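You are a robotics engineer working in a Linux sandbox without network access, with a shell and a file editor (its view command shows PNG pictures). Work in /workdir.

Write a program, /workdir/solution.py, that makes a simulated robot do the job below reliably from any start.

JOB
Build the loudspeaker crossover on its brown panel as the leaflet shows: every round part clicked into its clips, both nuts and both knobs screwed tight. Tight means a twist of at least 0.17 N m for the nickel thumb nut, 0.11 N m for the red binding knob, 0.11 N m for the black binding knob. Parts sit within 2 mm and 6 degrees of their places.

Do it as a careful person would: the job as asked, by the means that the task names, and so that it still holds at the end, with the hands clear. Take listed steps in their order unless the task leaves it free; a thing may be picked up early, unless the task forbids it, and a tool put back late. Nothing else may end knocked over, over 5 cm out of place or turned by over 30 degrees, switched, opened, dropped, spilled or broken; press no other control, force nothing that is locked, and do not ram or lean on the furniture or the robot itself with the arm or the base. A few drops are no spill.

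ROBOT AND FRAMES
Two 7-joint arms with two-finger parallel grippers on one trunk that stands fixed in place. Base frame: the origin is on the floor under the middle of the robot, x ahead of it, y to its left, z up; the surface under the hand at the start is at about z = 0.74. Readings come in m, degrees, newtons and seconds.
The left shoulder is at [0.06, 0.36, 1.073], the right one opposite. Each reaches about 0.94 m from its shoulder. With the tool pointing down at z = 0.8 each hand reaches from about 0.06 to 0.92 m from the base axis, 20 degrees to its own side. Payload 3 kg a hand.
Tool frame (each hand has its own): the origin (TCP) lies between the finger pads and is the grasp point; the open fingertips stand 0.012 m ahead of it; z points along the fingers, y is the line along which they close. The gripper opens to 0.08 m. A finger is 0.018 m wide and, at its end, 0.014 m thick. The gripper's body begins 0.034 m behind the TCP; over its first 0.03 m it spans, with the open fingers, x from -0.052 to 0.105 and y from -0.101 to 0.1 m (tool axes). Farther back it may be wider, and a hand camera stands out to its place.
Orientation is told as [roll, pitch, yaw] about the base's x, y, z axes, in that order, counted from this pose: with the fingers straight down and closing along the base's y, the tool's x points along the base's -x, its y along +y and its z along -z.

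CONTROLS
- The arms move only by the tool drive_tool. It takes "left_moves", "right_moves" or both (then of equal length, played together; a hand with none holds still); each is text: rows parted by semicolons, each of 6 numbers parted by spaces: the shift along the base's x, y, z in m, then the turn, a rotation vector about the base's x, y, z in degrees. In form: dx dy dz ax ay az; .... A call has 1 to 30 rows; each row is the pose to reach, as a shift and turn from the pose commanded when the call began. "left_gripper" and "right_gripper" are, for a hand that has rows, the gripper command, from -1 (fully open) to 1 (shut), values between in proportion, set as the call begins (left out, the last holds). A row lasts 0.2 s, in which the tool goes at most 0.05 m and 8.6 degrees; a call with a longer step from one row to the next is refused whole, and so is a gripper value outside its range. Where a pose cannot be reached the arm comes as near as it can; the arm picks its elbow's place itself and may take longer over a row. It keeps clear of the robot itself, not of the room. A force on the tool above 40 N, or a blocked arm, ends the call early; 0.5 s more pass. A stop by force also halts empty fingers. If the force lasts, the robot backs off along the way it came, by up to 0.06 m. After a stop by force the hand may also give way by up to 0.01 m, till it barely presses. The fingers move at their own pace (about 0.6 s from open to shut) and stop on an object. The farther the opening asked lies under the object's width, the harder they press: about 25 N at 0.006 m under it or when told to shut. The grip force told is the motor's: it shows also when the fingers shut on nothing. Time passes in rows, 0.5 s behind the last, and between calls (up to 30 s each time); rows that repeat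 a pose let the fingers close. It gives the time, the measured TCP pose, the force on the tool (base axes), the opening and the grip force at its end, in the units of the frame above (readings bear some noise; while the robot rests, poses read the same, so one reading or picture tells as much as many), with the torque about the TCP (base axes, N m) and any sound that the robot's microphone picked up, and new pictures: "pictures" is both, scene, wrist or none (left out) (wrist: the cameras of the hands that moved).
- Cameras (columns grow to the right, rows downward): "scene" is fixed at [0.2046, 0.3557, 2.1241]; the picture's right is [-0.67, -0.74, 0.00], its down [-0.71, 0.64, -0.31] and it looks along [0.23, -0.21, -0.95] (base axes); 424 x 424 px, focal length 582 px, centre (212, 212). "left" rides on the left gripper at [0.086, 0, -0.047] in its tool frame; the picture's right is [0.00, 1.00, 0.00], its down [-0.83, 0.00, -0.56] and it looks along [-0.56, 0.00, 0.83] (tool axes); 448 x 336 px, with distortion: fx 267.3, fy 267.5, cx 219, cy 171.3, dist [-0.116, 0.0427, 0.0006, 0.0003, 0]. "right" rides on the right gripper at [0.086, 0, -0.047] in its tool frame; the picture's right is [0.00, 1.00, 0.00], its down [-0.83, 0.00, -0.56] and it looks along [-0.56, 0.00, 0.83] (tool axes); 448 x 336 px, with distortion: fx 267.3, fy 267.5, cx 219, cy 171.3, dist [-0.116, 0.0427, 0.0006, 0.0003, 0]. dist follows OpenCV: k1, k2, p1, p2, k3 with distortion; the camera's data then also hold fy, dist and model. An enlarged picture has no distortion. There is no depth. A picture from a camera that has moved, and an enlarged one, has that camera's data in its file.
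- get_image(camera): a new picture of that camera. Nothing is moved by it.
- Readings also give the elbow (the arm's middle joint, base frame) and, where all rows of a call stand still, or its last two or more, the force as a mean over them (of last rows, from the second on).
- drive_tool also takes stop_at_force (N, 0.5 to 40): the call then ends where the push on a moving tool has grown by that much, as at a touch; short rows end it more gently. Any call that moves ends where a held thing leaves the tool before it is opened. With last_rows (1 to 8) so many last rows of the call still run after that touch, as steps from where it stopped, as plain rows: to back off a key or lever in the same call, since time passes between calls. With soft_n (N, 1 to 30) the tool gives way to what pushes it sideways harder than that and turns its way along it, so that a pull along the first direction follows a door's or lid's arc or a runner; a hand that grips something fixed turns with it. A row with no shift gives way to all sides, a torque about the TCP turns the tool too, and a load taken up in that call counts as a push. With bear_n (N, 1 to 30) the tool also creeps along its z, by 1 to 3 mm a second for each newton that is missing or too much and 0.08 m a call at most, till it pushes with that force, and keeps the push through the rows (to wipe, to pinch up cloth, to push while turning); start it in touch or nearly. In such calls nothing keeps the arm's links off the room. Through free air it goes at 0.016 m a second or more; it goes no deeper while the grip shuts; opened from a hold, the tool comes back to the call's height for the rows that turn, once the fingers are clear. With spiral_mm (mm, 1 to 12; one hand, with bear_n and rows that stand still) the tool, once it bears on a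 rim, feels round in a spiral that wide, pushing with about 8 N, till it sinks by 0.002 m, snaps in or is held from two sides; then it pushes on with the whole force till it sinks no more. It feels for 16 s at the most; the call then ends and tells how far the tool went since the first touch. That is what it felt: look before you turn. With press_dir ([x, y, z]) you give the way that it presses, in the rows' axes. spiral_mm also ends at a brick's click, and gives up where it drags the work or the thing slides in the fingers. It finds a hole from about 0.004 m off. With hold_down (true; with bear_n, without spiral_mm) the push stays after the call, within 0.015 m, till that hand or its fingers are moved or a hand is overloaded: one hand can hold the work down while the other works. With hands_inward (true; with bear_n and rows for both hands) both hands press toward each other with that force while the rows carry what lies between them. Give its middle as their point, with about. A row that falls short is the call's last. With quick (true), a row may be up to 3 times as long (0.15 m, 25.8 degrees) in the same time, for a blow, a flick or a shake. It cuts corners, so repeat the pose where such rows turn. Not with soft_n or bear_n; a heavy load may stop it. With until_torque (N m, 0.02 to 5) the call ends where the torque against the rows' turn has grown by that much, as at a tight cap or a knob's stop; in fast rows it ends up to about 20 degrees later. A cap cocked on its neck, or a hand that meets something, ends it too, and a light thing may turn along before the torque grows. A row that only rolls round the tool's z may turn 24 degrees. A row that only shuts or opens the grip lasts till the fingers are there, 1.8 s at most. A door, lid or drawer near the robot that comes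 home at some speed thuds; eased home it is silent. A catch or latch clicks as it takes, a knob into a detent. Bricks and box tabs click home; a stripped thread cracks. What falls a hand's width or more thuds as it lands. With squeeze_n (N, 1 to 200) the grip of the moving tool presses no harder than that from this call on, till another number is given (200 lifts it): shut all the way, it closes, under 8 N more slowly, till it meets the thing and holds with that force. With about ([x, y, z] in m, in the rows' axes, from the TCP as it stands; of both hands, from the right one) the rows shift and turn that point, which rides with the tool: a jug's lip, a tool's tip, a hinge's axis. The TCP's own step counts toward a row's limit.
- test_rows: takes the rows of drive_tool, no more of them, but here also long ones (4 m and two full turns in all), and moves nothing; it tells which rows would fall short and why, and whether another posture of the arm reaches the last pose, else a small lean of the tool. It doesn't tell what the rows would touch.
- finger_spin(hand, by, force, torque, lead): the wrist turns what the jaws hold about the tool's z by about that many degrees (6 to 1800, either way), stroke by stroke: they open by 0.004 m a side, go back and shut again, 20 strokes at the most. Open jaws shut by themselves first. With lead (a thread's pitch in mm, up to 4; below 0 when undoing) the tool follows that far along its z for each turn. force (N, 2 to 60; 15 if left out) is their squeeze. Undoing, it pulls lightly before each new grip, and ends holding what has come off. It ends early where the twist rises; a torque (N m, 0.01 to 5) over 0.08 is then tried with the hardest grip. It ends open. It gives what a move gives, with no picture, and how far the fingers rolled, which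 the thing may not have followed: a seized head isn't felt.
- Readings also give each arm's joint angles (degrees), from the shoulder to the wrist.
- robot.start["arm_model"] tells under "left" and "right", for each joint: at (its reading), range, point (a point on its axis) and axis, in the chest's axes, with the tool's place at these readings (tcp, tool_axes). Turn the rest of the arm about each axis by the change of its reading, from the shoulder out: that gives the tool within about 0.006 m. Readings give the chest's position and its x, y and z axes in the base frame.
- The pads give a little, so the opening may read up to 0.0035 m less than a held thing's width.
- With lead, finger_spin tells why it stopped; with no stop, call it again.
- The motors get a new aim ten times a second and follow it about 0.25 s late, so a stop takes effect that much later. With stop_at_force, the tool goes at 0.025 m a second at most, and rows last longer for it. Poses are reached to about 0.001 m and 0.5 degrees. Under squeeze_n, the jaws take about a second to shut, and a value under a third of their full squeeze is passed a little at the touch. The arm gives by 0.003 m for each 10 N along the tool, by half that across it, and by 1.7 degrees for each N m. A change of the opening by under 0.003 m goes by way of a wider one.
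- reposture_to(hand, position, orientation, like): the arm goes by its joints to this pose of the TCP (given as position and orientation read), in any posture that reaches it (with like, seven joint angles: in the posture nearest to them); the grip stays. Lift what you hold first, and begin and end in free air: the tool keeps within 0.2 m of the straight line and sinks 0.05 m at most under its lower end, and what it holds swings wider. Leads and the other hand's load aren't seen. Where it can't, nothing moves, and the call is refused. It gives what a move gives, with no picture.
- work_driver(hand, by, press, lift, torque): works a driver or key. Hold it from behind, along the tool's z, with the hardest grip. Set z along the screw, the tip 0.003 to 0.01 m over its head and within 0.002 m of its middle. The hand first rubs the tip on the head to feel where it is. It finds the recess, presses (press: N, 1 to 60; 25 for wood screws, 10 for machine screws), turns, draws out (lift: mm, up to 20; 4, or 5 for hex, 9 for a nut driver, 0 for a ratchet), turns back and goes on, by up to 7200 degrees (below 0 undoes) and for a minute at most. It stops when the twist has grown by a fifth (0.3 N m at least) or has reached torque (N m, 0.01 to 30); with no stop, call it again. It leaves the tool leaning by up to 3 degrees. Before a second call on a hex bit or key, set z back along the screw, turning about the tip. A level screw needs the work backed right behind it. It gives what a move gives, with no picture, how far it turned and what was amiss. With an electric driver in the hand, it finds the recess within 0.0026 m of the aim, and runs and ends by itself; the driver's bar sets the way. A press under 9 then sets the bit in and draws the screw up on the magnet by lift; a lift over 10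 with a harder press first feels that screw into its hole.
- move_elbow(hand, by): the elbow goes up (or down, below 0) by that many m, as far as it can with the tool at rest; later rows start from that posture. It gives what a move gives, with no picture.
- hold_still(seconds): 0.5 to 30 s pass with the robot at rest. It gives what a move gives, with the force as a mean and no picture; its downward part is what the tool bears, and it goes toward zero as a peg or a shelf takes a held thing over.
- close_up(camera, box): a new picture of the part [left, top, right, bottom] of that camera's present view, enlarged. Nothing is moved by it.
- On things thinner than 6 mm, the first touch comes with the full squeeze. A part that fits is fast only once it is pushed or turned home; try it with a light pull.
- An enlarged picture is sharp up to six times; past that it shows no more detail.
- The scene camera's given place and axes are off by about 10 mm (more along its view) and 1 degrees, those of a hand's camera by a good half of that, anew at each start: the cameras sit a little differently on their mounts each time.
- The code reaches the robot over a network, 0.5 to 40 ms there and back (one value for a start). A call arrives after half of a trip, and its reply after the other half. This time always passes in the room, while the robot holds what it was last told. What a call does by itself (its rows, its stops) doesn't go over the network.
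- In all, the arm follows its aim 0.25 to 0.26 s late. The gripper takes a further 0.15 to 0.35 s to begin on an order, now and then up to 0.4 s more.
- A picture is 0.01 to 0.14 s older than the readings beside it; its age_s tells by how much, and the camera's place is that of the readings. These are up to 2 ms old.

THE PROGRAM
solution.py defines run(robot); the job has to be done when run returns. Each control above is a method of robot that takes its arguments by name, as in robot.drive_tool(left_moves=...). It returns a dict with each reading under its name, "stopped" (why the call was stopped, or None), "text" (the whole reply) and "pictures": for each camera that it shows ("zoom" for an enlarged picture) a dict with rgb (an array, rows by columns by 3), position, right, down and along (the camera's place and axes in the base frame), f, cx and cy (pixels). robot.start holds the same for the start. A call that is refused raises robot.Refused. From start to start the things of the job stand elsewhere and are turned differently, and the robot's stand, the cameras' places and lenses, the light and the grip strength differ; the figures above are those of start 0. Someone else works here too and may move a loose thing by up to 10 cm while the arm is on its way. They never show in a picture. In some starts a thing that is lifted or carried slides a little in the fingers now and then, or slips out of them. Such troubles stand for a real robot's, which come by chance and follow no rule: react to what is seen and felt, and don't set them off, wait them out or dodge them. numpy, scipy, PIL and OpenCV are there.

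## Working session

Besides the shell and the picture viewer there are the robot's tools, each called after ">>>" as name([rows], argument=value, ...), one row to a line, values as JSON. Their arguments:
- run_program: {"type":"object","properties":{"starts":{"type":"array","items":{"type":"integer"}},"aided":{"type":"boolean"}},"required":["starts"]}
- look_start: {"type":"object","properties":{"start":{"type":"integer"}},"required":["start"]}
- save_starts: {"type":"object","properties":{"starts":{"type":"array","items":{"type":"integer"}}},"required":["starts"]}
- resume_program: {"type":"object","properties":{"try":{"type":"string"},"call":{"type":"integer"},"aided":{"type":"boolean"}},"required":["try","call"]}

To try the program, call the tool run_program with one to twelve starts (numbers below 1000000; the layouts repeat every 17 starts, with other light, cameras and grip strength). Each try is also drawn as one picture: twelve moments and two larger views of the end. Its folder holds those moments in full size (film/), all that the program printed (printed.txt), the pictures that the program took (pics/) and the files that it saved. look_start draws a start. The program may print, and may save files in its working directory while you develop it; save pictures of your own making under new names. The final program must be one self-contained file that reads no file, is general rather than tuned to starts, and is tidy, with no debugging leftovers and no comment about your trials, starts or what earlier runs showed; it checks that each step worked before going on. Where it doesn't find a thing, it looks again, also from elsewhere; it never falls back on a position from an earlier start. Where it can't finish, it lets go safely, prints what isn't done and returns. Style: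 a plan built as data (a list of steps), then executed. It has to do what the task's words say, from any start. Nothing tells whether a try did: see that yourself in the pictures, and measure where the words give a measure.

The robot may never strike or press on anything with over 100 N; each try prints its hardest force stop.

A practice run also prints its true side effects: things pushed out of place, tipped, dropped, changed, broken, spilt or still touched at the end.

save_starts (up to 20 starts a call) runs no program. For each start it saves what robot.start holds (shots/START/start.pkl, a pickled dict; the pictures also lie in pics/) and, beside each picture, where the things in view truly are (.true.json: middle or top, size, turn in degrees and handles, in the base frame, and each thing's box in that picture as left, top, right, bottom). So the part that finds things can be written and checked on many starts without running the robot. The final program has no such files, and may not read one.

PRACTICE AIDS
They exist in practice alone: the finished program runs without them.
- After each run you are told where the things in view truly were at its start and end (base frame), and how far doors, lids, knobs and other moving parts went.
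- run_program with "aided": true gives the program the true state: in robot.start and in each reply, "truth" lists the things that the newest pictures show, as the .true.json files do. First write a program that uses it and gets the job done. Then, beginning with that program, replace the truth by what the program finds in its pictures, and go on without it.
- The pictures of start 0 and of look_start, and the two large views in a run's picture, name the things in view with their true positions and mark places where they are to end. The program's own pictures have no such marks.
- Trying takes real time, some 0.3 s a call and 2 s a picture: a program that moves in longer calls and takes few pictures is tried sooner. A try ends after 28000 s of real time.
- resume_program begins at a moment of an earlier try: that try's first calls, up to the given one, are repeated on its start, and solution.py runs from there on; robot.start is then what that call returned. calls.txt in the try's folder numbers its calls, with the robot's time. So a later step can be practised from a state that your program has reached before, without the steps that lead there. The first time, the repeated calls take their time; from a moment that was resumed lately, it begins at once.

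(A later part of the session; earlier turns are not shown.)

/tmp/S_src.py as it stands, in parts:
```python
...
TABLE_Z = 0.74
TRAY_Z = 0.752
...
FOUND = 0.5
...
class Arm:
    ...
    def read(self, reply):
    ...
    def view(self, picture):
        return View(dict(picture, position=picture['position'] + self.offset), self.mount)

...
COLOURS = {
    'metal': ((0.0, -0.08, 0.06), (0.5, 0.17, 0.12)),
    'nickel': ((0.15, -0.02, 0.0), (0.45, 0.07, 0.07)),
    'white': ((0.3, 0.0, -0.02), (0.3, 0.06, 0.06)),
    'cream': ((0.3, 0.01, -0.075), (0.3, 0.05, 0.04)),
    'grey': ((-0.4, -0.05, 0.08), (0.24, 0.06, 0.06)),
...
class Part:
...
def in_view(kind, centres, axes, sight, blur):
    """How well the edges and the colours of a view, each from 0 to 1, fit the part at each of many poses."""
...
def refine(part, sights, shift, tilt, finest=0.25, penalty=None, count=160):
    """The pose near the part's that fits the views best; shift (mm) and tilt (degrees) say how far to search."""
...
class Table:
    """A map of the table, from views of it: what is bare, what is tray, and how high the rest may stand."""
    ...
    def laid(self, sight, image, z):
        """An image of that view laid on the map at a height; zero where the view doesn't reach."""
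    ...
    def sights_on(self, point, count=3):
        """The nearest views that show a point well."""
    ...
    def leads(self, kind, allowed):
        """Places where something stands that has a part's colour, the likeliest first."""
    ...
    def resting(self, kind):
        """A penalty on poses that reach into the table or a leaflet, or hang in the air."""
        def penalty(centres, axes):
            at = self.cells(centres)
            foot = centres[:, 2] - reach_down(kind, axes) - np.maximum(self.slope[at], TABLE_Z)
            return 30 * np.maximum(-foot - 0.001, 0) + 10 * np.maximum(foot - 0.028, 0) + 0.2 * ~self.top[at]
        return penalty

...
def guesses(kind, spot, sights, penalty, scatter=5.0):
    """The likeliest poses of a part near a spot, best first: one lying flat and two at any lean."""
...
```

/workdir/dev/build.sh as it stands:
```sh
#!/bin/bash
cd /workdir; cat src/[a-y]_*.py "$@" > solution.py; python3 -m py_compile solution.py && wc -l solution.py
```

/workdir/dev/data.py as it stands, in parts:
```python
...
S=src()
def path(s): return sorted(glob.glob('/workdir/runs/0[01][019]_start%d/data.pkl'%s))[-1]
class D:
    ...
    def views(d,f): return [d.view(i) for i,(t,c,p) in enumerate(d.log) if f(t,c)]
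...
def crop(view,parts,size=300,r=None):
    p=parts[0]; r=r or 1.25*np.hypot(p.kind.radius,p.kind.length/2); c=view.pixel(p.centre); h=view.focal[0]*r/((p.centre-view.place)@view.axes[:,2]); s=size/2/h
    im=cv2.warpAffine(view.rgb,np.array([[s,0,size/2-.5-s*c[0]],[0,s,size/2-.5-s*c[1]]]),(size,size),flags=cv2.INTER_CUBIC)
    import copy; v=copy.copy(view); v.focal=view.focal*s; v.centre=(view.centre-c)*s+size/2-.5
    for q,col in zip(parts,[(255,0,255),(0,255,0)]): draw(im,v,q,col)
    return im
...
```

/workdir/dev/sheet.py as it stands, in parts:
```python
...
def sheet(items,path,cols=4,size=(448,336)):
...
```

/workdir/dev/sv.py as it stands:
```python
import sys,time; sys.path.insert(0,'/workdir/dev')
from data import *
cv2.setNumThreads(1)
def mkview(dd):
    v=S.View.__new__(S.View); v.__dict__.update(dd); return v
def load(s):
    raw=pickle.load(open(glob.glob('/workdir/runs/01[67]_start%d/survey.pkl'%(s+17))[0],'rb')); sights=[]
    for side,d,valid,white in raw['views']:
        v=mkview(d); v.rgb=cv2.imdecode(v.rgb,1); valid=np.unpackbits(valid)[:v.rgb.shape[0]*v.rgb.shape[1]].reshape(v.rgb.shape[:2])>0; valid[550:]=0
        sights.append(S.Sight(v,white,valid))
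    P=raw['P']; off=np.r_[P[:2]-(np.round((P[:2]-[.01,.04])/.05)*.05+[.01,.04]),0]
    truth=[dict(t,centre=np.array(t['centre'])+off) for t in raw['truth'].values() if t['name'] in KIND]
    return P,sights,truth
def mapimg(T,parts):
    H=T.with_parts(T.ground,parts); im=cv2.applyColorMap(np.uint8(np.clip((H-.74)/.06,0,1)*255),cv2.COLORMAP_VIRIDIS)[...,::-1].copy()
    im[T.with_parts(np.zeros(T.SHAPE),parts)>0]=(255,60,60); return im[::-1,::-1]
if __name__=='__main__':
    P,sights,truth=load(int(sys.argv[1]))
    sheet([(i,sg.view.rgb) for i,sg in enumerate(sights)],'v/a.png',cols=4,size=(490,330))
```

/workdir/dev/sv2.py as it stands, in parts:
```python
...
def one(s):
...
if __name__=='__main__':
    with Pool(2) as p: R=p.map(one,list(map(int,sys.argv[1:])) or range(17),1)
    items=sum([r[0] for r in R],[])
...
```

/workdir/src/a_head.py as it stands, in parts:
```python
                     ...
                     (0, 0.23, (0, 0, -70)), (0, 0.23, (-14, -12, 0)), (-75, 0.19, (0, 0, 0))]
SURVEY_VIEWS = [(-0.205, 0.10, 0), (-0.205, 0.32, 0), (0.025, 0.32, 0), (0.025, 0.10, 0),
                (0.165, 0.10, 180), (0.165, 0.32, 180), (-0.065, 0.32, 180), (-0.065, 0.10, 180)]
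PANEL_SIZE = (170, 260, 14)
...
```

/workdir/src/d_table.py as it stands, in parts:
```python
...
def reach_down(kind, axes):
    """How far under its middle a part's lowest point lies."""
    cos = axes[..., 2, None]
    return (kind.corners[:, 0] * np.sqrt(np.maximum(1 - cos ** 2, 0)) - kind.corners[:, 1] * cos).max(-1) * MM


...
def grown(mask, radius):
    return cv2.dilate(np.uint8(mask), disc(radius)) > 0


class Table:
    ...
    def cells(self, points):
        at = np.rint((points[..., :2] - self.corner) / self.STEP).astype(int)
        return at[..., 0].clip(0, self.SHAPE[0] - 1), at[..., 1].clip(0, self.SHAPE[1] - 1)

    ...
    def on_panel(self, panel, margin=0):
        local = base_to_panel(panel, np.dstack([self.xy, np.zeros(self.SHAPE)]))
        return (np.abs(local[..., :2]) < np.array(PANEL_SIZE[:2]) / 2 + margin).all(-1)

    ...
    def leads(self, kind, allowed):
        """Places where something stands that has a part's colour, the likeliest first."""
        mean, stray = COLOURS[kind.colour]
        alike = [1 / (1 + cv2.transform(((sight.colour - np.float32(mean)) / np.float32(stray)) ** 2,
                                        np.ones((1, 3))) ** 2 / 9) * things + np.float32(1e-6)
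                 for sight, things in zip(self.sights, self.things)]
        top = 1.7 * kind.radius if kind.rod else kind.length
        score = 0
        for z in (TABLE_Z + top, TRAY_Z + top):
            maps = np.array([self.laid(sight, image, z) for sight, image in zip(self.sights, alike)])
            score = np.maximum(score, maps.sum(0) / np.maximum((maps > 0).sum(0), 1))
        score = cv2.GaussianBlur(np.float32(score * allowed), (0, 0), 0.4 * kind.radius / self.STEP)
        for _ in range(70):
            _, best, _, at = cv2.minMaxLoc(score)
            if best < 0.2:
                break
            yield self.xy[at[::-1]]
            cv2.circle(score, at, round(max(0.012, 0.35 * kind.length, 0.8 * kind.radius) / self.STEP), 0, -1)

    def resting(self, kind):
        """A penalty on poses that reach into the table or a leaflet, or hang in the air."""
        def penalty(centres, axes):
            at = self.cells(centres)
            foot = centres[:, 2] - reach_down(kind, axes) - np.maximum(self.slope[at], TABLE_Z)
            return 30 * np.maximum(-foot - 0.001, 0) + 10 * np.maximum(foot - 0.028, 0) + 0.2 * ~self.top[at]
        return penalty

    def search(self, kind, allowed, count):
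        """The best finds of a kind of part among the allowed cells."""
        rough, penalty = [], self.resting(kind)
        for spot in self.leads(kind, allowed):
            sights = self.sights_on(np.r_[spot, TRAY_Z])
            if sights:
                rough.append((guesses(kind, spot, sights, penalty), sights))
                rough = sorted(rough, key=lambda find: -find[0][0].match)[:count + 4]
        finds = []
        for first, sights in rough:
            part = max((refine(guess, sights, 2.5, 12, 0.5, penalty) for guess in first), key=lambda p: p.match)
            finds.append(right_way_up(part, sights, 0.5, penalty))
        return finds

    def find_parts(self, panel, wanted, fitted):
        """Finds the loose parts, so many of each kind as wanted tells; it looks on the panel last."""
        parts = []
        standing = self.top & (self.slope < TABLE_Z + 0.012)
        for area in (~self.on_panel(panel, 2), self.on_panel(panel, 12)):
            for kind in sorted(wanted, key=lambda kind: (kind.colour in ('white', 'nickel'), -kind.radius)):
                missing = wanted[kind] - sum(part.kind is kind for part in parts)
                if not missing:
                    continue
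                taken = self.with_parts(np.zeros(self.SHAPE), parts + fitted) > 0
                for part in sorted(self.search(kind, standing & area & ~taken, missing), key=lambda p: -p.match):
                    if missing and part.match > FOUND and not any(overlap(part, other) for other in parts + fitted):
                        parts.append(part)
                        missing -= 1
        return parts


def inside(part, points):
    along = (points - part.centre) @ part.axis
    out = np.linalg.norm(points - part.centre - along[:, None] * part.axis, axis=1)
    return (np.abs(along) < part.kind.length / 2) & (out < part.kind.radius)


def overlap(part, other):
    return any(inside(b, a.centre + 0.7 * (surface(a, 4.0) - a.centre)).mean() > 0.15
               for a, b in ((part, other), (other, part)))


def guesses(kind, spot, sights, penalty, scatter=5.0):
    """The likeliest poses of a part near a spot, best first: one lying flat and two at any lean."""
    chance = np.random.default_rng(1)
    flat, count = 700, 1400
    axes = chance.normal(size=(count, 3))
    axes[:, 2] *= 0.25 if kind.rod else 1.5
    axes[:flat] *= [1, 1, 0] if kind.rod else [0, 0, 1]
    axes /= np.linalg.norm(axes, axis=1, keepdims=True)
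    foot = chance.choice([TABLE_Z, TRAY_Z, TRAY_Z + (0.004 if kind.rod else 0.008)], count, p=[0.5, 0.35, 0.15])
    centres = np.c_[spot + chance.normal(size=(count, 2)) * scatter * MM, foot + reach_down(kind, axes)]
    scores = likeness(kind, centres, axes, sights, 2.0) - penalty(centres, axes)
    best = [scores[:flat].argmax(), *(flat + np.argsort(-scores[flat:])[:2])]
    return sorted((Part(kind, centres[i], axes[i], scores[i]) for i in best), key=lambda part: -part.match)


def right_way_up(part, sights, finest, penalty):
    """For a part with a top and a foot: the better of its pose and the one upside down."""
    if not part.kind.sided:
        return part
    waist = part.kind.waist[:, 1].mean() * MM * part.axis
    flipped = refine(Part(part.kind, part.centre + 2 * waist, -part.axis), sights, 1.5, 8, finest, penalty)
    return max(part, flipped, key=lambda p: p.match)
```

View /workdir/v/a.png

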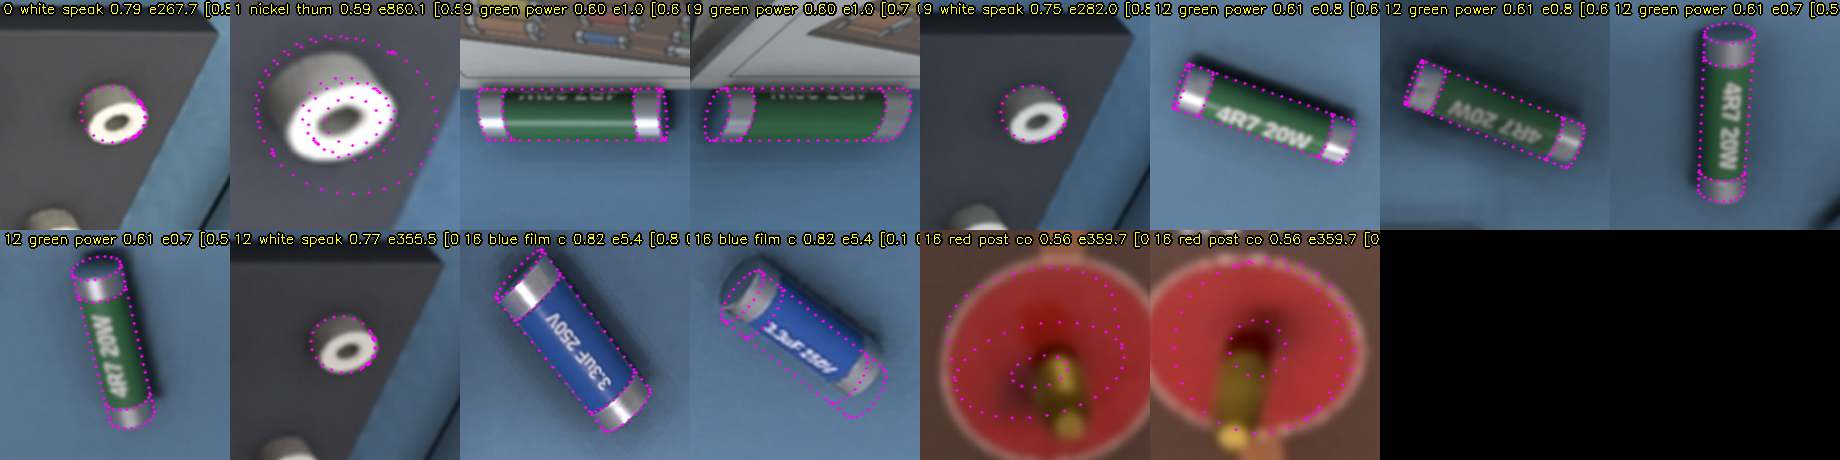

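```bash
cd /workdir && cat > dev/t4.py <<'E'
import sys; sys.path.insert(0,'/workdir/dev')
from sv import *
s=int(sys.argv[1]); name=sys.argv[2]
P,sights,truth=load(s); T=S.Table(P,sights); k=[k for k in S.KINDS if name in k.name][0]
items=[]
for t in truth:
  if t['name']==k.name:
    print(t['centre'],t['tilt'])
    L=[l for l in T.leads(k,T.top)]; print(len(L),[(i,((l-t['centre'][:2])*1000).round()) for i,l in enumerate(L) if np.linalg.norm(l-t['centre'][:2])<.025])
    sg=T.sights_on(t['centre']); pen=T.resting(k)
    for g in S.guesses(k,t['centre'][:2],sg,pen):
        q=S.refine(g,sg,2.5,12,.5,pen); print(g.match,q.match,(q.centre-t['centre'])*1000,q.axis)
        for x in sg:
            full=[g for g in sights if g.view.place is x.view.place][0]; items.append((np.ravel(S.in_view(k,q.centre[None],q.axis[None],x,.75)).round(2),crop(full.view,[q],230)))
sheet(items,'v/a.png',cols=6,size=(230,230))
E
python3 dev/t4.py 16 "red post"
```

```text
[ 0.3352 -0.2996  0.749 ] 41
67 [(1, array([0., 1.])), (19, array([12.,  3.])), (56, array([ 2., 13.])), (61, array([ -2., -11.]))]
0.45745816826820374 0.7447717785835266 [ 0.4563  0.3933 -0.3164] [ 0.7062 -0.03   -0.7073]
0.44461384415626526 0.7448181509971619 [ 0.4685  0.433  -0.3105] [ 0.7059 -0.0298 -0.7076]
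0.44132688641548157 0.7446599006652832 [ 0.486   0.4615 -0.2832] [ 0.7053 -0.026  -0.7084]
```

```bash
cd /workdir && python3 - <<'E'
s=open('src/d_table.py').read()
a=s.index("    def search(self"); b=s.index("def inside(")
s=s[:a]+'''    def search(self, kind, allowed, count):
        """The best finds of a kind of part among the allowed cells."""
        penalty, finds = self.resting(kind), []
        for spot in self.leads(kind, allowed):
            sights = self.sights_on(np.r_[spot, TRAY_Z])[:2]
            finds += guesses(kind, spot, sights, penalty) if sights else []
        for keep, shift, tilt, finest in ((8 * count + 14, 3.0, 15, 1.2), (2 * count + 3, 1.5, 6, 0.5)):
            finds = [(part, self.sights_on(part.centre)) for part in best_apart(finds, keep)]
            finds = [refine(part, sights, shift, tilt, finest, penalty, 100) for part, sights in finds if sights]
        return [right_way_up(part, self.sights_on(part.centre), 0.5, penalty) for part in finds]

    def find_parts(self, panel, wanted, known):
        """Finds loose parts, as many of each kind as wanted tells: first round the panel, then on it and far off."""
        parts = []
        free = self.top & (self.slope < TABLE_Z + 0.012)
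        usual = ~self.on_panel(panel, 2) & (np.abs(self.xy[..., 1] - panel[1]) < 0.4)
        for area, least in ((usual, FOUND), (grown(~usual, 5), FOUND + 0.1)):
            finds = []
            for kind, count in wanted.items():
                missing = count - sum(part.kind is kind for part in parts)
                finds += self.search(kind, free & area, missing) if missing > 0 else []
            for part in sorted(finds, key=lambda part: -part.match):
                if part.match > least and sum(other.kind is part.kind for other in parts) < wanted[part.kind]:
                    parts += [] if any(overlap(part, other) for other in parts + known) else [part]
        return parts


def best_apart(finds, count):
    """The best finds, leaving out those that repeat a better one."""
    kept = []
    for part in sorted(finds, key=lambda part: -part.match):
        if not any(np.linalg.norm(part.centre - other.centre) < 0.003 and abs(part.axis @ other.axis) > 0.97
                   for other in kept):
            kept.append(part)
    return kept[:count]


'''+s[b:]
s=s.replace("+ 0.2 * ~self.top[at]\n","+ 0.2 * ~self.top[at] \\\n                + 0.2 * (kind.rod & (np.abs(axes[:, 2]) > 0.75))\n")
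s=s.replace("for _ in range(70):","for _ in range(45):")
s=s.replace('''    best = [scores[:flat].argmax(), *(flat + np.argsort(-scores[flat:])[:2])]
    return sorted((Part(kind, centres[i], axes[i], scores[i]) for i in best), key=lambda part: -part.match)''','''    return [Part(kind, centres[i], axes[i], scores[i]) for i in (scores[:flat].argmax(), flat + scores[flat:].argmax())]''')
s=s.replace("The likeliest poses of a part near a spot, best first: one lying flat and two at any lean.","The likeliest poses of a part near a spot: one lying flat and one at any lean.")
s=s.replace("flat, count = 700, 1400","flat, count = (600, 1000) if kind.rod else (300, 1100)")
s=s.replace("    if not part.kind.sided:","    if not (part.kind.sided and sights):")
open('src/d_table.py','w').write(s)
E
export OMP_NUM_THREADS=1; time python3 dev/sv2.py
```

```text
1 17 t1 30 0 [] BAD [] FALSE ['white speak 0.54 e425.9', 'white speak 0.52 e322.6']
0 17 t1 30 0 [] BAD [] FALSE ['nickel thum 0.54 e280.5', 'white speak 0.54 e405.1']
2 17 t1 25 0 [] BAD [] FALSE ['white speak 0.49 e219.8', 'iron-cored  0.49 e246.4']
3 17 t1 29 0 [] BAD ['white speak 0.69 e390.3', 'nickel thum 0.54 e120.8'] FALSE ['nickel thum 0.54 e406.6', 'white speak 0.53 e90.4']
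4 17 t1 29 0 [] BAD [] FALSE ['white speak 0.52 e158.4', 'nickel thum 0.49 e337.0']
5 17 t1 30 0 [] BAD [] FALSE ['white speak 0.52 e360.3', 'white speak 0.51 e186.3']
6 17 t1 29 0 [] BAD ['green power 0.61 e0.9', 'green power 0.60 e0.4'] FALSE ['iron-cored  0.46 e374.9', 'white speak 0.43 e452.7']
7 16 t1 30 0 ['black binding knob'] BAD ['green power 0.62 e0.6', 'green power 0.60 e0.6'] FALSE ['white speak 0.56 e576.2', 'black bindi 0.49 e202.4']
8 17 t1 26 0 [] BAD [] FALSE ['white speak 0.52 e193.0', 'white speak 0.52 e139.5']
9 17 t1 24 0 [] BAD ['green power 0.70 e15.5', 'white speak 0.67 e367.0', 'green power 0.60 e1.0'] FALSE ['nickel thum 0.60 e213.1', 'white speak 0.55 e353.1']
10 17 t1 24 0 [] BAD [] FALSE ['white speak 0.54 e305.4', 'black post  0.53 e56.6']
11 17 t1 23 0 [] BAD ['red binding 0.62 e0.3', 'green power 0.61 e1.1'] FALSE ['white speak 0.62 e428.0', 'nickel thum 0.52 e394.8']
12 17 t1 23 0 [] BAD ['white speak 0.68 e239.2', 'green power 0.61 e0.6', 'green power 0.61 e0.8'] FALSE ['white speak 0.57 e512.4', 'white speak 0.56 e512.1']
13 17 t1 25 0 [] BAD [] FALSE ['white speak 0.58 e461.0', 'white speak 0.55 e608.5']Shell command timed out.
Tool interaction exceeded 880.0 seconds.
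```

```bash

```

```text
(no output)
```

```bash
cd /workdir; pkill -f sv2.py; free -m; df -h /tmp /workdir | cat; du -sh runs dev; export OMP_NUM_THREADS=1; (ulimit -v 2500000; timeout 200 /usr/bin/time -v python3 -c "
import sys; sys.path.insert(0,'dev')
import sv2; sv2.one(14)" 2>&1 | egrep -v '^\s' | tail)
```

```text
               total        used        free      shared  buff/cache   available
Mem:            3984         359        3583          13         266        3624
Swap:              0           0           0
Filesystem      Size  Used Avail Use% Mounted on
/dev/vda        252G  3.3G   78G   4% /
/dev/vda        252G  3.3G   78G   4% /
1.7G	runs
242M	dev
timeout: failed to run command ‘/usr/bin/time’: No such file or directory
```

```bash
cd /workdir && export OMP_NUM_THREADS=1; (ulimit -v 3000000; timeout 200 python3 -c "
import sys,resource; sys.path.insert(0,'dev')
import sv2
for s in (14,15): sv2.one(s); print(resource.getrusage(0).ru_maxrss/1000)" 2>&1 | tail)
```

```text
14 17 t1 26 0 [] BAD ['white speak 0.68 e368.5', 'green power 0.57 e0.2', 'nickel thum 0.54 e112.7'] FALSE ['white speak 0.53 e44.7', 'nickel thum 0.53 e496.4']
512.932
15 16 t1 29 0 ['red post collar'] BAD ['green power 0.60 e0.9'] FALSE ['red post co 0.56 e278.0', 'red post co 0.54 e372.0']
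718.472
```

```bash
cd /workdir && export OMP_NUM_THREADS=1; sed -i 's/with Pool(2) as p/with Pool(2,maxtasksperchild=1) as p/' dev/sv2.py; timeout 300 python3 dev/sv2.py 3 7 9 12
```

```text
3 17 t1 26 0 [] BAD ['white speak 0.69 e390.3', 'nickel thum 0.54 e120.8'] FALSE ['nickel thum 0.54 e406.6', 'white speak 0.53 e90.4']
7 16 t1 28 0 ['black binding knob'] BAD ['green power 0.62 e0.6', 'green power 0.60 e0.6'] FALSE ['white speak 0.56 e576.2', 'black bindi 0.49 e202.4']
9 17 t1 23 0 [] BAD ['green power 0.70 e15.5', 'white speak 0.67 e367.0', 'green power 0.60 e1.0'] FALSE ['nickel thum 0.60 e213.1', 'white speak 0.55 e353.1']
12 17 t1 24 0 [] BAD ['white speak 0.68 e239.2', 'green power 0.61 e0.6', 'green power 0.61 e0.8'] FALSE ['white speak 0.57 e512.4', 'white speak 0.56 e512.1']
```

View /workdir/v/a.png

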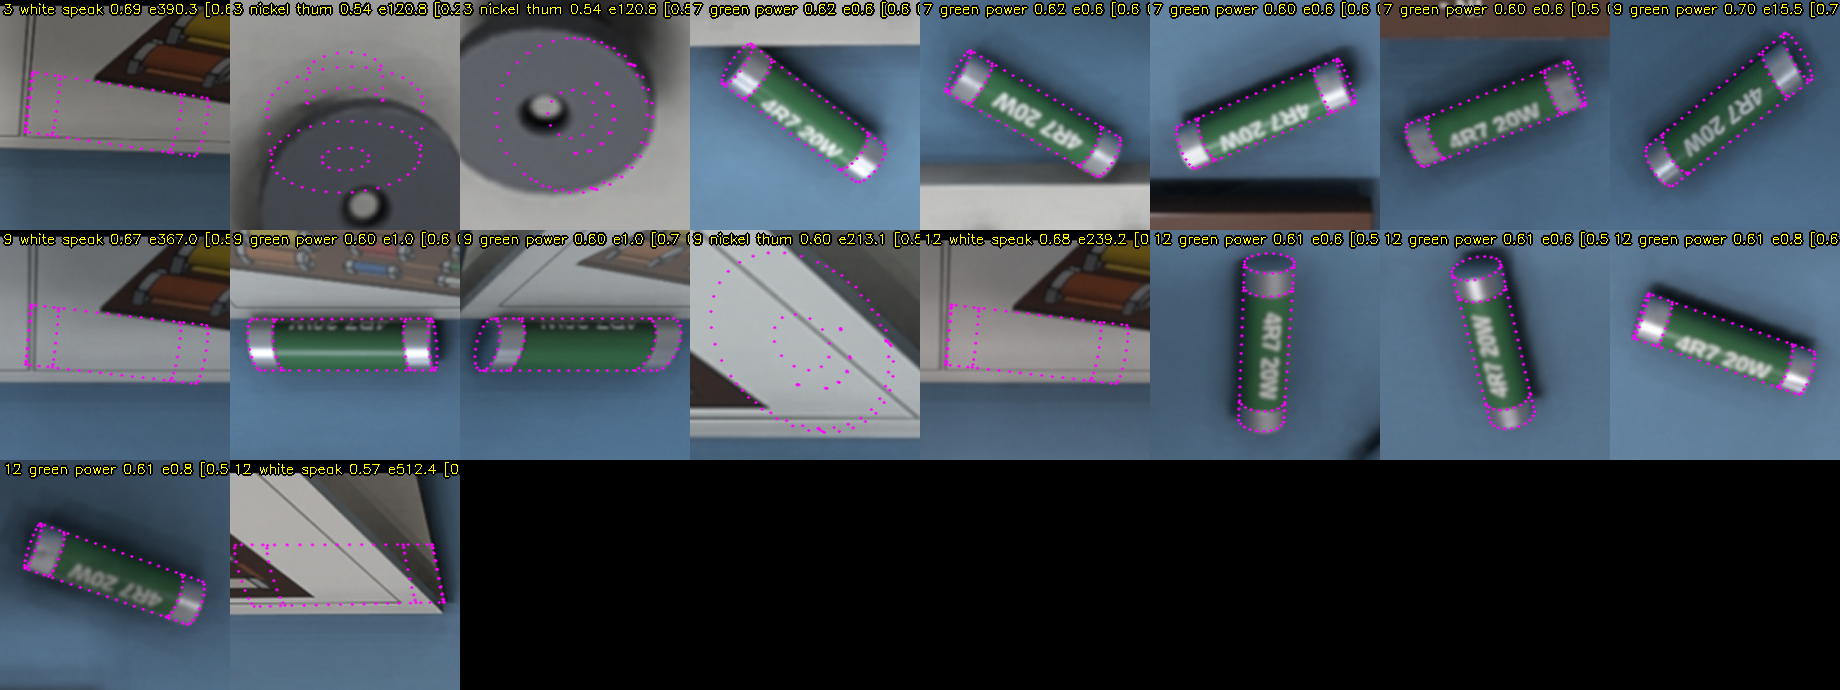

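```bash
cd /workdir && python3 - <<'E'
s=open('src/d_table.py').read()
a=s.index("            at = self.cells(centres)"); b=s.index("        return penalty")
s=s[:a]+'''            at = self.cells(centres)
            foot = centres[:, 2] - reach_down(kind, axes) - TABLE_Z
            odd = ~self.top[at] | (self.slope[at] > TABLE_Z + 0.01) | (kind.rod & (np.abs(axes[:, 2]) > 0.75))
            return 30 * np.maximum(-foot - 0.001, 0) + 10 * np.maximum(foot - 0.028, 0) + 0.2 * odd
'''+s[b:]
open('src/d_table.py','w').write(s)
E
export OMP_NUM_THREADS=1; timeout 100 python3 dev/t4.py 3 nickel; timeout 100 python3 dev/t4.py 14 nickel;  timeout 100 python3 dev/t4.py 15 "red post"; cp v/a.png v/b.png; timeout 100 python3 dev/t4.py 7 "black bind"
```

```text
[ 0.5464 -0.0862  0.759 ] 0
45 [(18, array([-2.,  5.])), (20, array([ 0., -7.])), (26, array([-12.,  -3.]))]
0.8558125495910645 0.8147704005241394 [-0.3115  0.0127  1.0187] [ 0.0289 -0.0098  0.9995]
0.841843843460083 0.8150485157966614 [-0.2968 -0.0233  1.017 ] [ 0.024  -0.0084  0.9997]
[ 0.7954 -0.1252  0.747 ] 0
45 []
0.8336876034736633 0.7745256423950195 [-0.3819 -0.3065  0.7361] [-0.0034  0.0093  1.    ]
0.8017533421516418 0.7740969657897949 [-0.3752 -0.3065  0.7803] [-0.0061  0.009   0.9999]
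[ 0.7977 -0.2196  0.747 ] 0
45 []
0.8740320801734924 0.8110386729240417 [0.1837 0.2458 0.3448] [-0.0145 -0.0177  0.9997]
0.8170270919799805 0.810143768787384 [0.2113 0.248  0.3934] [-0.0187 -0.0166  0.9997]
[ 0.5377 -0.2276  0.759 ] 0
45 [(0, array([1., 8.])), (9, array([-1., -4.]))]
0.8816339373588562 0.8733365535736084 [0.2952 0.2386 0.7698] [-0.026  -0.0202  0.9995]
0.8563763499259949 0.8733726143836975 [0.3053 0.2303 0.7686] [-0.0267 -0.0242  0.9993]
[ 0.8128 -0.2172  0.744 ] 0
45 [(1, array([-3.,  0.])), (29, array([-15.,   2.])), (42, array([ -1., -12.])), (43, array([-5., 12.]))]
nan nan [-1.9488  1.6475 17.622 ] [ 0.1657 -0.0286  0.9858]
nan nan [-10.3151  -1.0055  23.4629] [-0.5026  0.2704 -0.8212]
[ 0.4878 -0.2057  0.749 ] 0
45 []
0.7454116344451904 0.7121842503547668 [-0.1875  0.2576 -0.2767] [-0.0065  0.0071  1.    ]
0.6273521780967712 0.7118024826049805 [-0.1812  0.2266 -0.248 ] [-0.0049  0.0133  0.9999]
numpy/_core/fromnumeric.py:3860: RuntimeWarning: Mean of empty slice.
  return _methods._mean(a, axis=axis, dtype=dtype,
numpy/_core/_methods.py:144: RuntimeWarning: invalid value encountered in scalar divide
  ret = ret.dtype.type(ret / rcount)
Traceback (most recent call last):
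  File "/workdir/dev/t4.py", line 15, in <module>
    sheet(items,'v/a.png',cols=6,size=(230,230))
    ~~~~~^^^^^^^^^^^^^^^^^^^^^^^^^^^^^^^^^^^^^^^
  File "/workdir/dev/sheet.py", line 9, in sheet
    cv2.imwrite(path,np.vstack([np.hstack(ims[i:i+cols]) for i in range(0,len(ims),cols)]))
                     ~~~~~~~~~^^^^^^^^^^^^^^^^^^^^^^^^^^^^^^^^^^^^^^^^^^^^^^^^^^^^^^^^^^^^
ValueError: need at least one array to concatenate
```

```bash
cd /workdir && cat > dev/t5.py <<'E'
import sys; sys.path.insert(0,'/workdir/dev')
from sv import *
from multiprocessing import Pool
def one(s):
    P,sights,truth=load(s); T=S.Table(P,sights); out=[]
    free=T.top&(T.slope<S.TABLE_Z+.012)&~T.on_panel(P,2)&(np.abs(T.xy[...,1]-P[1])<.4)
    for k in S.KINDS:
        ts=[t for t in truth if t['name']==k.name]
        mean,stray=S.COLOURS[k.colour]
        alike=[1/(1+cv2.transform(((g.colour-np.float32(mean))/np.float32(stray))**2,np.ones((1,3)))**2/9)*th+np.float32(1e-6) for g,th in zip(T.sights,T.things)]
        top=1.7*k.radius if k.rod else k.length
        M=[]
        for z in (S.TABLE_Z+top,S.TRAY_Z+top):
            maps=np.array([T.laid(g,im,z) for g,im in zip(T.sights,alike)]); M.append(np.float32(maps.sum(0)/np.maximum((maps>0).sum(0),1)))
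        res=[]
        for w in (0,.7,1):
            sg=.45*k.radius/T.STEP
            score=np.max([cv2.GaussianBlur(m,(0,0),sg)-w*cv2.GaussianBlur(m,(0,0),3*sg) for m in M],0)*free
            L=[]
            for i in range(200):
                _,best,_,at=cv2.minMaxLoc(score); L.append((best,T.xy[at[::-1]]))
                cv2.circle(score,at,round(max(.012,.35*k.length,.8*k.radius)/T.STEP),0,-1)
            res.append([next(((i,b) for i,(b,l) in enumerate(L) if np.linalg.norm(l-t['centre'][:2])<max(.008,.25*k.length)),(999,0)) for t in ts])
        for j in range(len(ts)): out.append((k.name,s,[r[j] for r in res]))
    return out
with Pool(2,maxtasksperchild=1) as p: R=sum(p.map(one,range(17),1),[])
for k in S.KINDS:
    A=np.array([r[2] for r in R if r[0]==k.name]); ss=[r[1] for r in R if r[0]==k.name]
    print('%-22s'%k.name,*['| rank %s min %s'%(np.sort(A[:,w,0])[-3:].astype(int),np.sort(A[:,w,1])[:2].round(2)) for w in range(3)],ss[A[:,2,0].argmax()])
E
export OMP_NUM_THREADS=1; timeout 400 python3 dev/t5.py
```

```text
white speaker fuse     | rank [40 46 53] min [0.71 0.76] | rank [ 90  93 999] min [0.   0.35] | rank [121 139 999] min [0.   0.14] 15
green power resistor   | rank [  5   6 999] min [0.   0.18] | rank [999 999 999] min [0. 0.] | rank [999 999 999] min [0. 0.] 0
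blue film capacitor    | rank [0 1 1] min [0.43 0.47] | rank [1 1 2] min [0.28 0.32] | rank [1 2 2] min [0.22 0.25] 6
red tweeter capacitor  | rank [  1   2 999] min [0.   0.46] | rank [  2   2 999] min [0.  0.3] | rank [2 3 9] min [0.1  0.24] 3
iron-cored coil        | rank [0 0 1] min [0.6  0.61] | rank [1 1 2] min [0.4 0.4] | rank [1 1 1] min [0.31 0.32] 3
yellow film capacitor  | rank [0 0 0] min [0.58 0.64] | rank [0 0 0] min [0.4  0.44] | rank [0 0 0] min [0.32 0.35] 0
black post collar      | rank [ 3 11 21] min [0.45 0.5 ] | rank [ 2 10 13] min [0.35 0.39] | rank [ 2 10 13] min [0.3  0.34] 15
red post collar        | rank [4 4 5] min [0.44 0.48] | rank [3 3 3] min [0.35 0.37] | rank [3 3 3] min [0.3  0.32] 0
black binding knob     | rank [31 41 50] min [0.28 0.31] | rank [37 38 41] min [0.2 0.2] | rank [36 55 72] min [0.13 0.15] 1
red binding knob       | rank [6 7 8] min [0.29 0.33] | rank [6 6 7] min [0.19 0.19] | rank [6 7 8] min [0.15 0.15] 16
large air coil         | rank [  0   0 999] min [0.   0.72] | rank [0 0 1] min [0.55 0.57] | rank [0 1 1] min [0.48 0.48] 7
small air coil         | rank [ 7  8 13] min [0.6 0.6] | rank [4 6 8] min [0.44 0.48] | rank [4 6 7] min [0.37 0.42] 16
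clamp disc             | rank [1 1 1] min [0.6  0.63] | rank [1 1 1] min [0.47 0.49] | rank [1 1 1] min [0.41 0.42] 0
nickel thumb nut       | rank [45 46 69] min [0.71 0.72] | rank [ 16  22 999] min [0.   0.49] | rank [ 25  26 999] min [0.   0.35] 2
```

```bash
cd /workdir && python3 - <<'E'
s=open('src/d_table.py').read()
s=s.replace("for _ in range(45):","for _ in range(110):").replace("if best < 0.2:","if best < 0.14:")
s=s.replace("        return [right_way_up(part, self.sights_on(part.centre), 0.5, penalty) for part in finds]\n",
"""        finds = [(part, self.sights_on(part.centre)) for part in finds]
        return [right_way_up(part, sights, 0.5, penalty) for part, sights in finds if sights]
""")
s=s.replace("    if not (part.kind.sided and sights):","    if not part.kind.sided:")
open('src/d_table.py','w').write(s)
s=open('src/a_head.py').read()
s=s.replace("(0.025, 0.32, 0), (0.025, 0.10, 0)","(0.06, 0.32, 0), (0.06, 0.10, 0)").replace("(0.165, 0.10, 180), (0.165, 0.32, 180)","(0.185, 0.10, 180), (0.185, 0.32, 180)")
s=s.replace("(-0.205, 0.10, 0), (-0.205, 0.32, 0)","(-0.19, 0.10, 0), (-0.19, 0.32, 0)").replace("(-0.065, 0.32, 180), (-0.065, 0.10, 180)","(-0.05, 0.32, 180), (-0.05, 0.10, 180)")
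open('src/a_head.py','w').write(s)
E
export OMP_NUM_THREADS=1; (timeout 900 python3 dev/sv2.py > /tmp/sv2.out 2>&1 &) ; cat > dev/t6.py <<'E'
import sys; sys.path.insert(0,'/workdir/dev')
from sv import *
V=pickle.load(open('runs/015_start13/views.pkl','rb'))
sheet([(k,v['rgb']) for k,v in V.items()],'v/c.png',cols=4,size=(440,330))
E
python3 dev/t6.py
```

```text
(no output)
```

View /workdir/v/c.png

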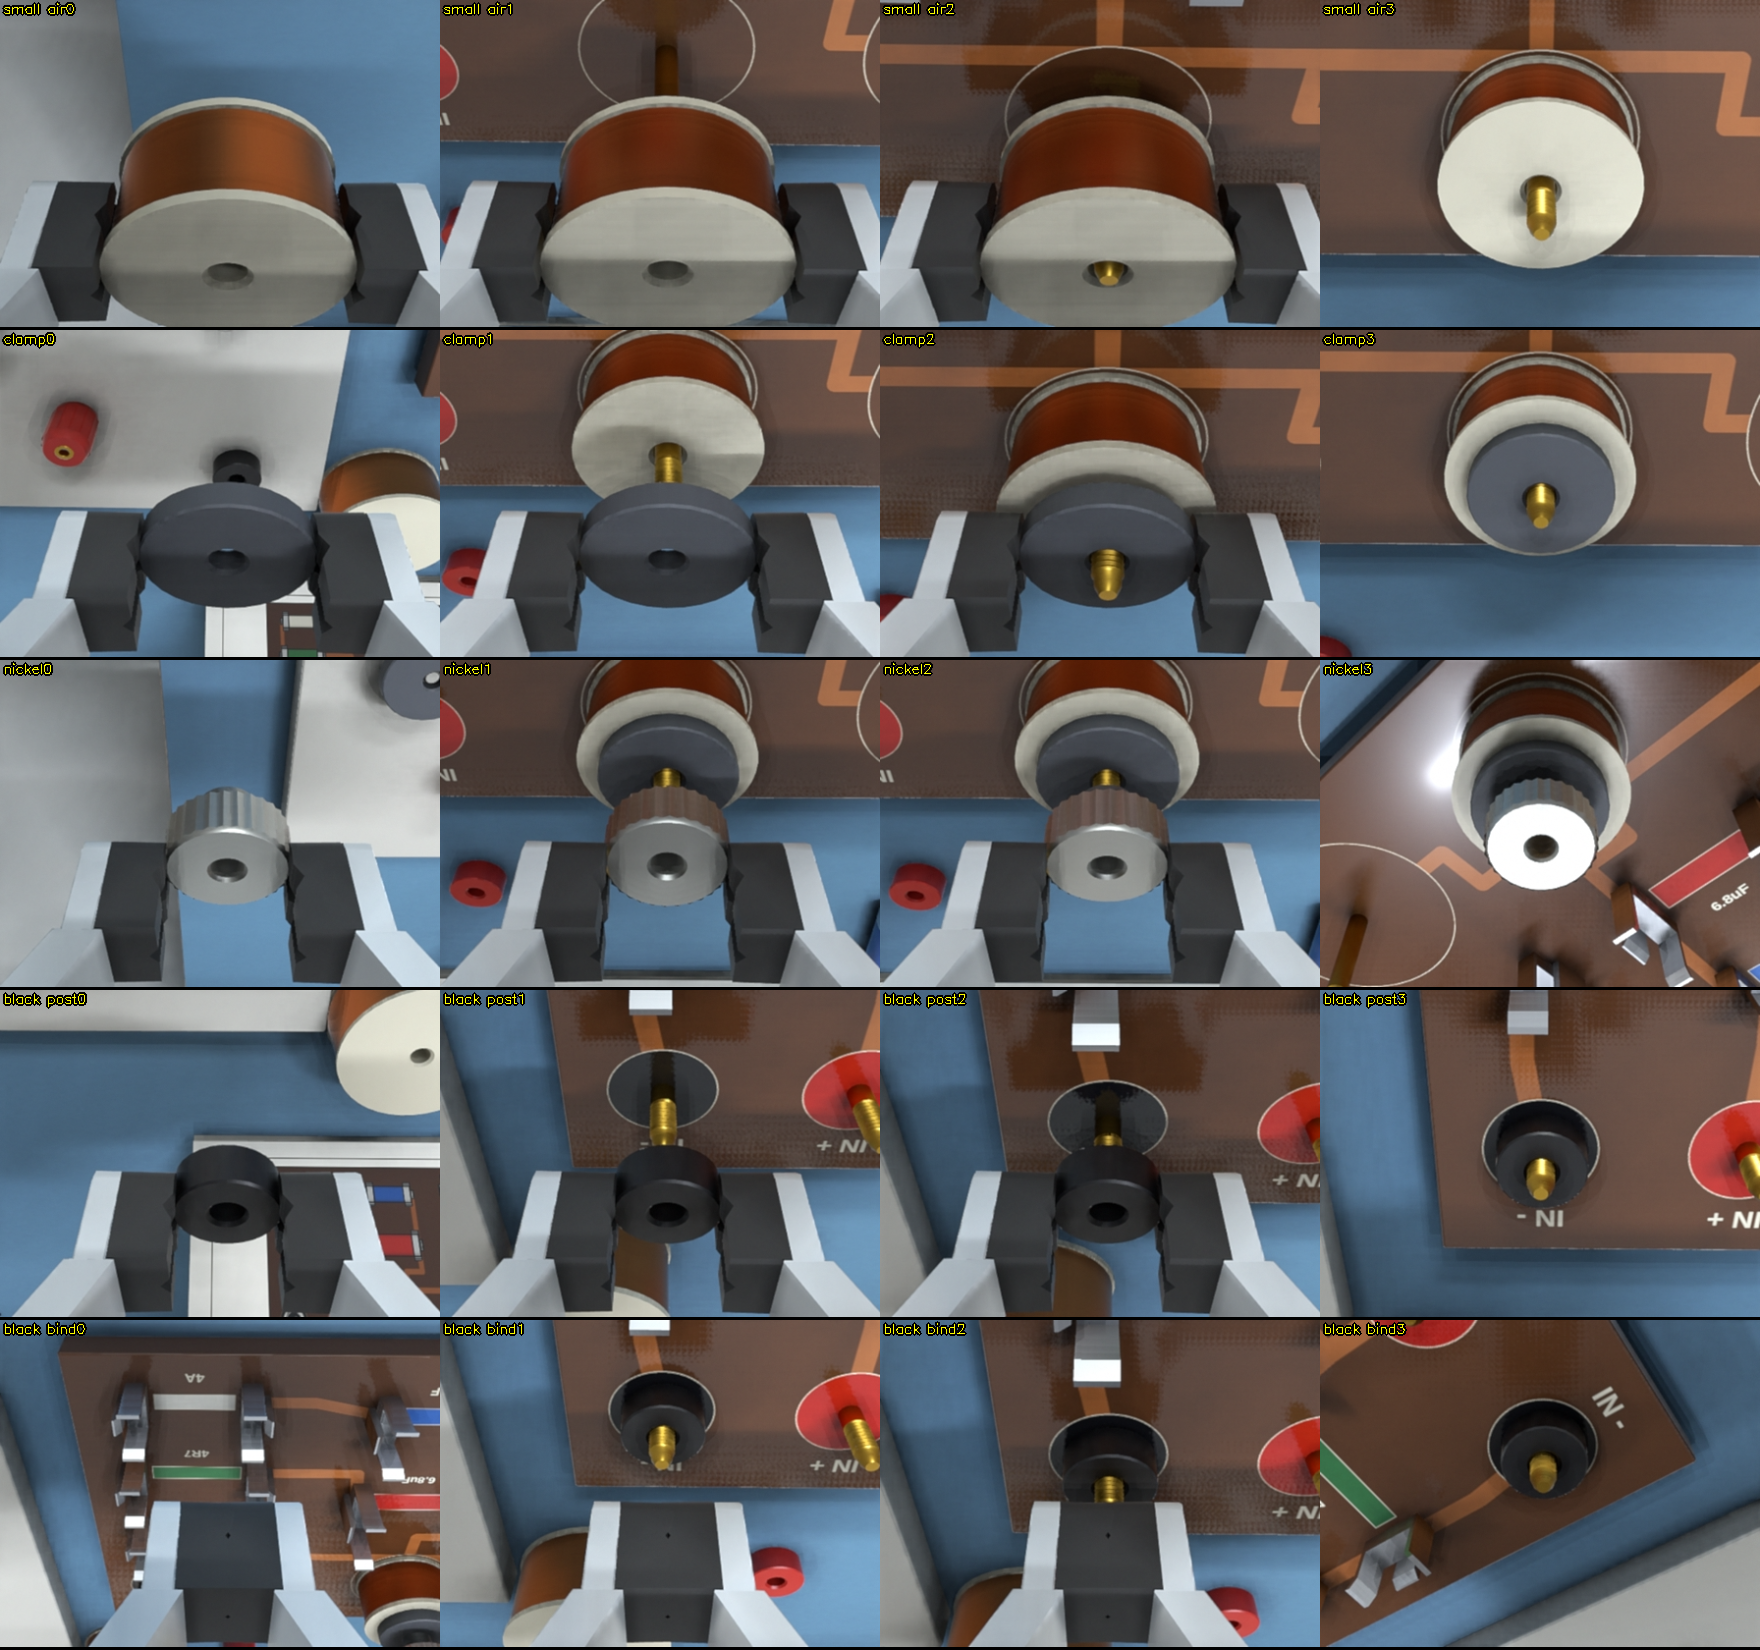

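```bash
cd /workdir && cat > dev/x8.py <<'E'
def run(robot):
    log=open('log.txt','w')
    def P(*a): print(*a,file=log,flush=True)
    def tr():
        r=robot.close_up(camera='right',box=[190,240,250,285])
        return [(t['name'][:9],t['centre'],t['yaw']) for t in r['truth'] if t['name'].startswith(('nickel','crossover'))]
    def show(tag,r):
        extra=[l for l in r['text'].split('\n') if not l.startswith(('left','right','chest','time_s','truth'))]
        P(tag,r['time_s'],r['right_orientation'][2],r['right_torque'],r['right_wrist_force'],r['right_grip_width'],r['right_finger_force'],r['stopped'],[e[:300] for e in extra],tr())
    def d(m,**k): return robot.drive_tool(right_moves=m,**k)
    show('start',robot.hold_still(seconds=.5))
    show('open',d('0 0 0 0 0 0',right_gripper=1-.033/.04))
    show('back',d(';'.join('0 0 0 0 0 %d'%(20*i) for i in range(1,7))))
    for T in (.14,.17,.2,.25):
        show('shut',d('0 0 0 0 0 0',right_gripper=1))
        show('tight%.2f'%T,d(';'.join('0 0 0 0 0 %.1f'%(-1.5*i) for i in range(1,31)),until_torque=T))
        show('hold',robot.hold_still(seconds=.5))
        show('open',d('0 0 0 0 0 0',right_gripper=1-.033/.04))
    show('spin',robot.finger_spin(hand='right',by=60,force=60,torque=.3,lead=1))
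    show('spin',robot.finger_spin(hand='right',by=60,force=60,torque=.3,lead=1))
    show('shut',d('0 0 0 0 0 0',right_gripper=1,squeeze_n=200))
    show('shut',d('0 0 0 0 0 0;0 0 0 0 0 0;0 0 0 0 0 0',right_gripper=1))
E
dev/build.sh dev/x8.py; sed -n 160,172p runs/015_start13/calls.txt; cat /tmp/sv2.out
```

```text
918 solution.py
160 148.6 s drive_tool
161 149.7 s drive_tool
162 153.2 s drive_tool
163 153.3 s close_up
164 154.4 s drive_tool
165 157.5 s drive_tool
166 158.2 s drive_tool
167 159.3 s drive_tool
168 160.6 s drive_tool
169 160.6 s close_up
170 161.7 s drive_tool
171 161.7 s close_up
172 162.8 s drive_tool
0 17 t1 37 0 [] BAD [] FALSE ['black post  0.56 e202.2', 'white speak 0.56 e406.2']
1 17 t1 38 0 [] BAD [] FALSE ['white speak 0.55 e303.9', 'white speak 0.55 e426.3']
2 17 t1 36 0 [] BAD [] FALSE ['white speak 0.53 e579.6', 'white speak 0.51 e567.0']
3 17 t1 39 0 [] BAD [] FALSE ['nickel thum 0.54 e406.6', 'white speak 0.53 e90.4']
```

>>> resume_program(try="015_start13", call=168, aided=true)

```text
start 13: the program ran to its end; ended at 220 s after 46 calls; force stops 0; side effects: xo nut1 is still touched; picture: runs/018_start13/film.png
truly, at the start (base frame, m): large air coil middle [0.764, -0.041, 0.753], turned 150.0 degrees; clamp disc middle [0.657, -0.113, 0.762], turned -90.0 degrees; small air coil middle [0.803, -0.255, 0.75], turned -31.0 degrees; clamp disc middle [0.657, -0.201, 0.762], turned -90.0 degrees; red post collar middle [0.757, 0.025, 0.744], turned -85.0 degrees; black post collar middle [0.735, -0.107, 0.756], turned -33.0 degrees; green power resistor middle [0.738, 0.278, 0.759], turned 138.0 degrees; blue film capacitor middle [0.794, 0.194, 0.748], turned -176.0 degrees; white speaker fuse middle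 [0.762, 0.347, 0.759], turned 66.0 degrees; yellow film capacitor middle [0.521, 0.46, 0.753], turned 26.0 degrees; red tweeter capacitor middle [0.629, 0.453, 0.75], turned 95.0 degrees; green power resistor middle [0.725, 0.456, 0.747], turned -149.0 degrees; iron-cored coil middle [0.545, 0.371, 0.764], turned -4.0 degrees; nickel thumb nut middle [0.648, -0.267, 0.747], turned 82.0 degrees; nickel thumb nut middle [0.554, -0.218, 0.759], turned -113.0 degrees; red binding knob middle [0.709, -0.17, 0.761], turned 127.0 degrees
truly, at the end (base frame, m): large air coil middle [0.764, -0.041, 0.753], turned 150.0 degrees; clamp disc middle [0.662, 0.098, 0.776], turned -90.0 degrees; small air coil middle [0.662, 0.098, 0.764], turned -34.0 degrees; clamp disc middle [0.657, -0.201, 0.762], turned -90.0 degrees; red post collar middle [0.757, 0.025, 0.744], turned -85.0 degrees; black post collar middle [0.735, -0.107, 0.756], turned -33.0 degrees; green power resistor middle [0.738, 0.278, 0.759], turned 138.0 degrees; blue film capacitor middle [0.794, 0.194, 0.748], turned -176.0 degrees; white speaker fuse middle [0.762, 0.347, 0.759], turned 66.0 degrees; yellow film capacitor middle [0.521, 0.46, 0.753], turned 26.0 degrees; red tweeter capacitor middle [0.629, 0.453, 0.75], turned 95.0 degrees; green power resistor middle [0.725, 0.456, 0.747], turned -149.0 degrees; iron-cored coil middle [0.545, 0.371, 0.764], turned -4.0 degrees; nickel thumb nut middle [0.662, 0.098, 0.786], turned 47.0 degrees; nickel thumb nut middle [0.554, -0.218, 0.759], turned -113.0 degrees; red binding knob middle [0.709, -0.17, 0.761], turned 127.0 degrees
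```

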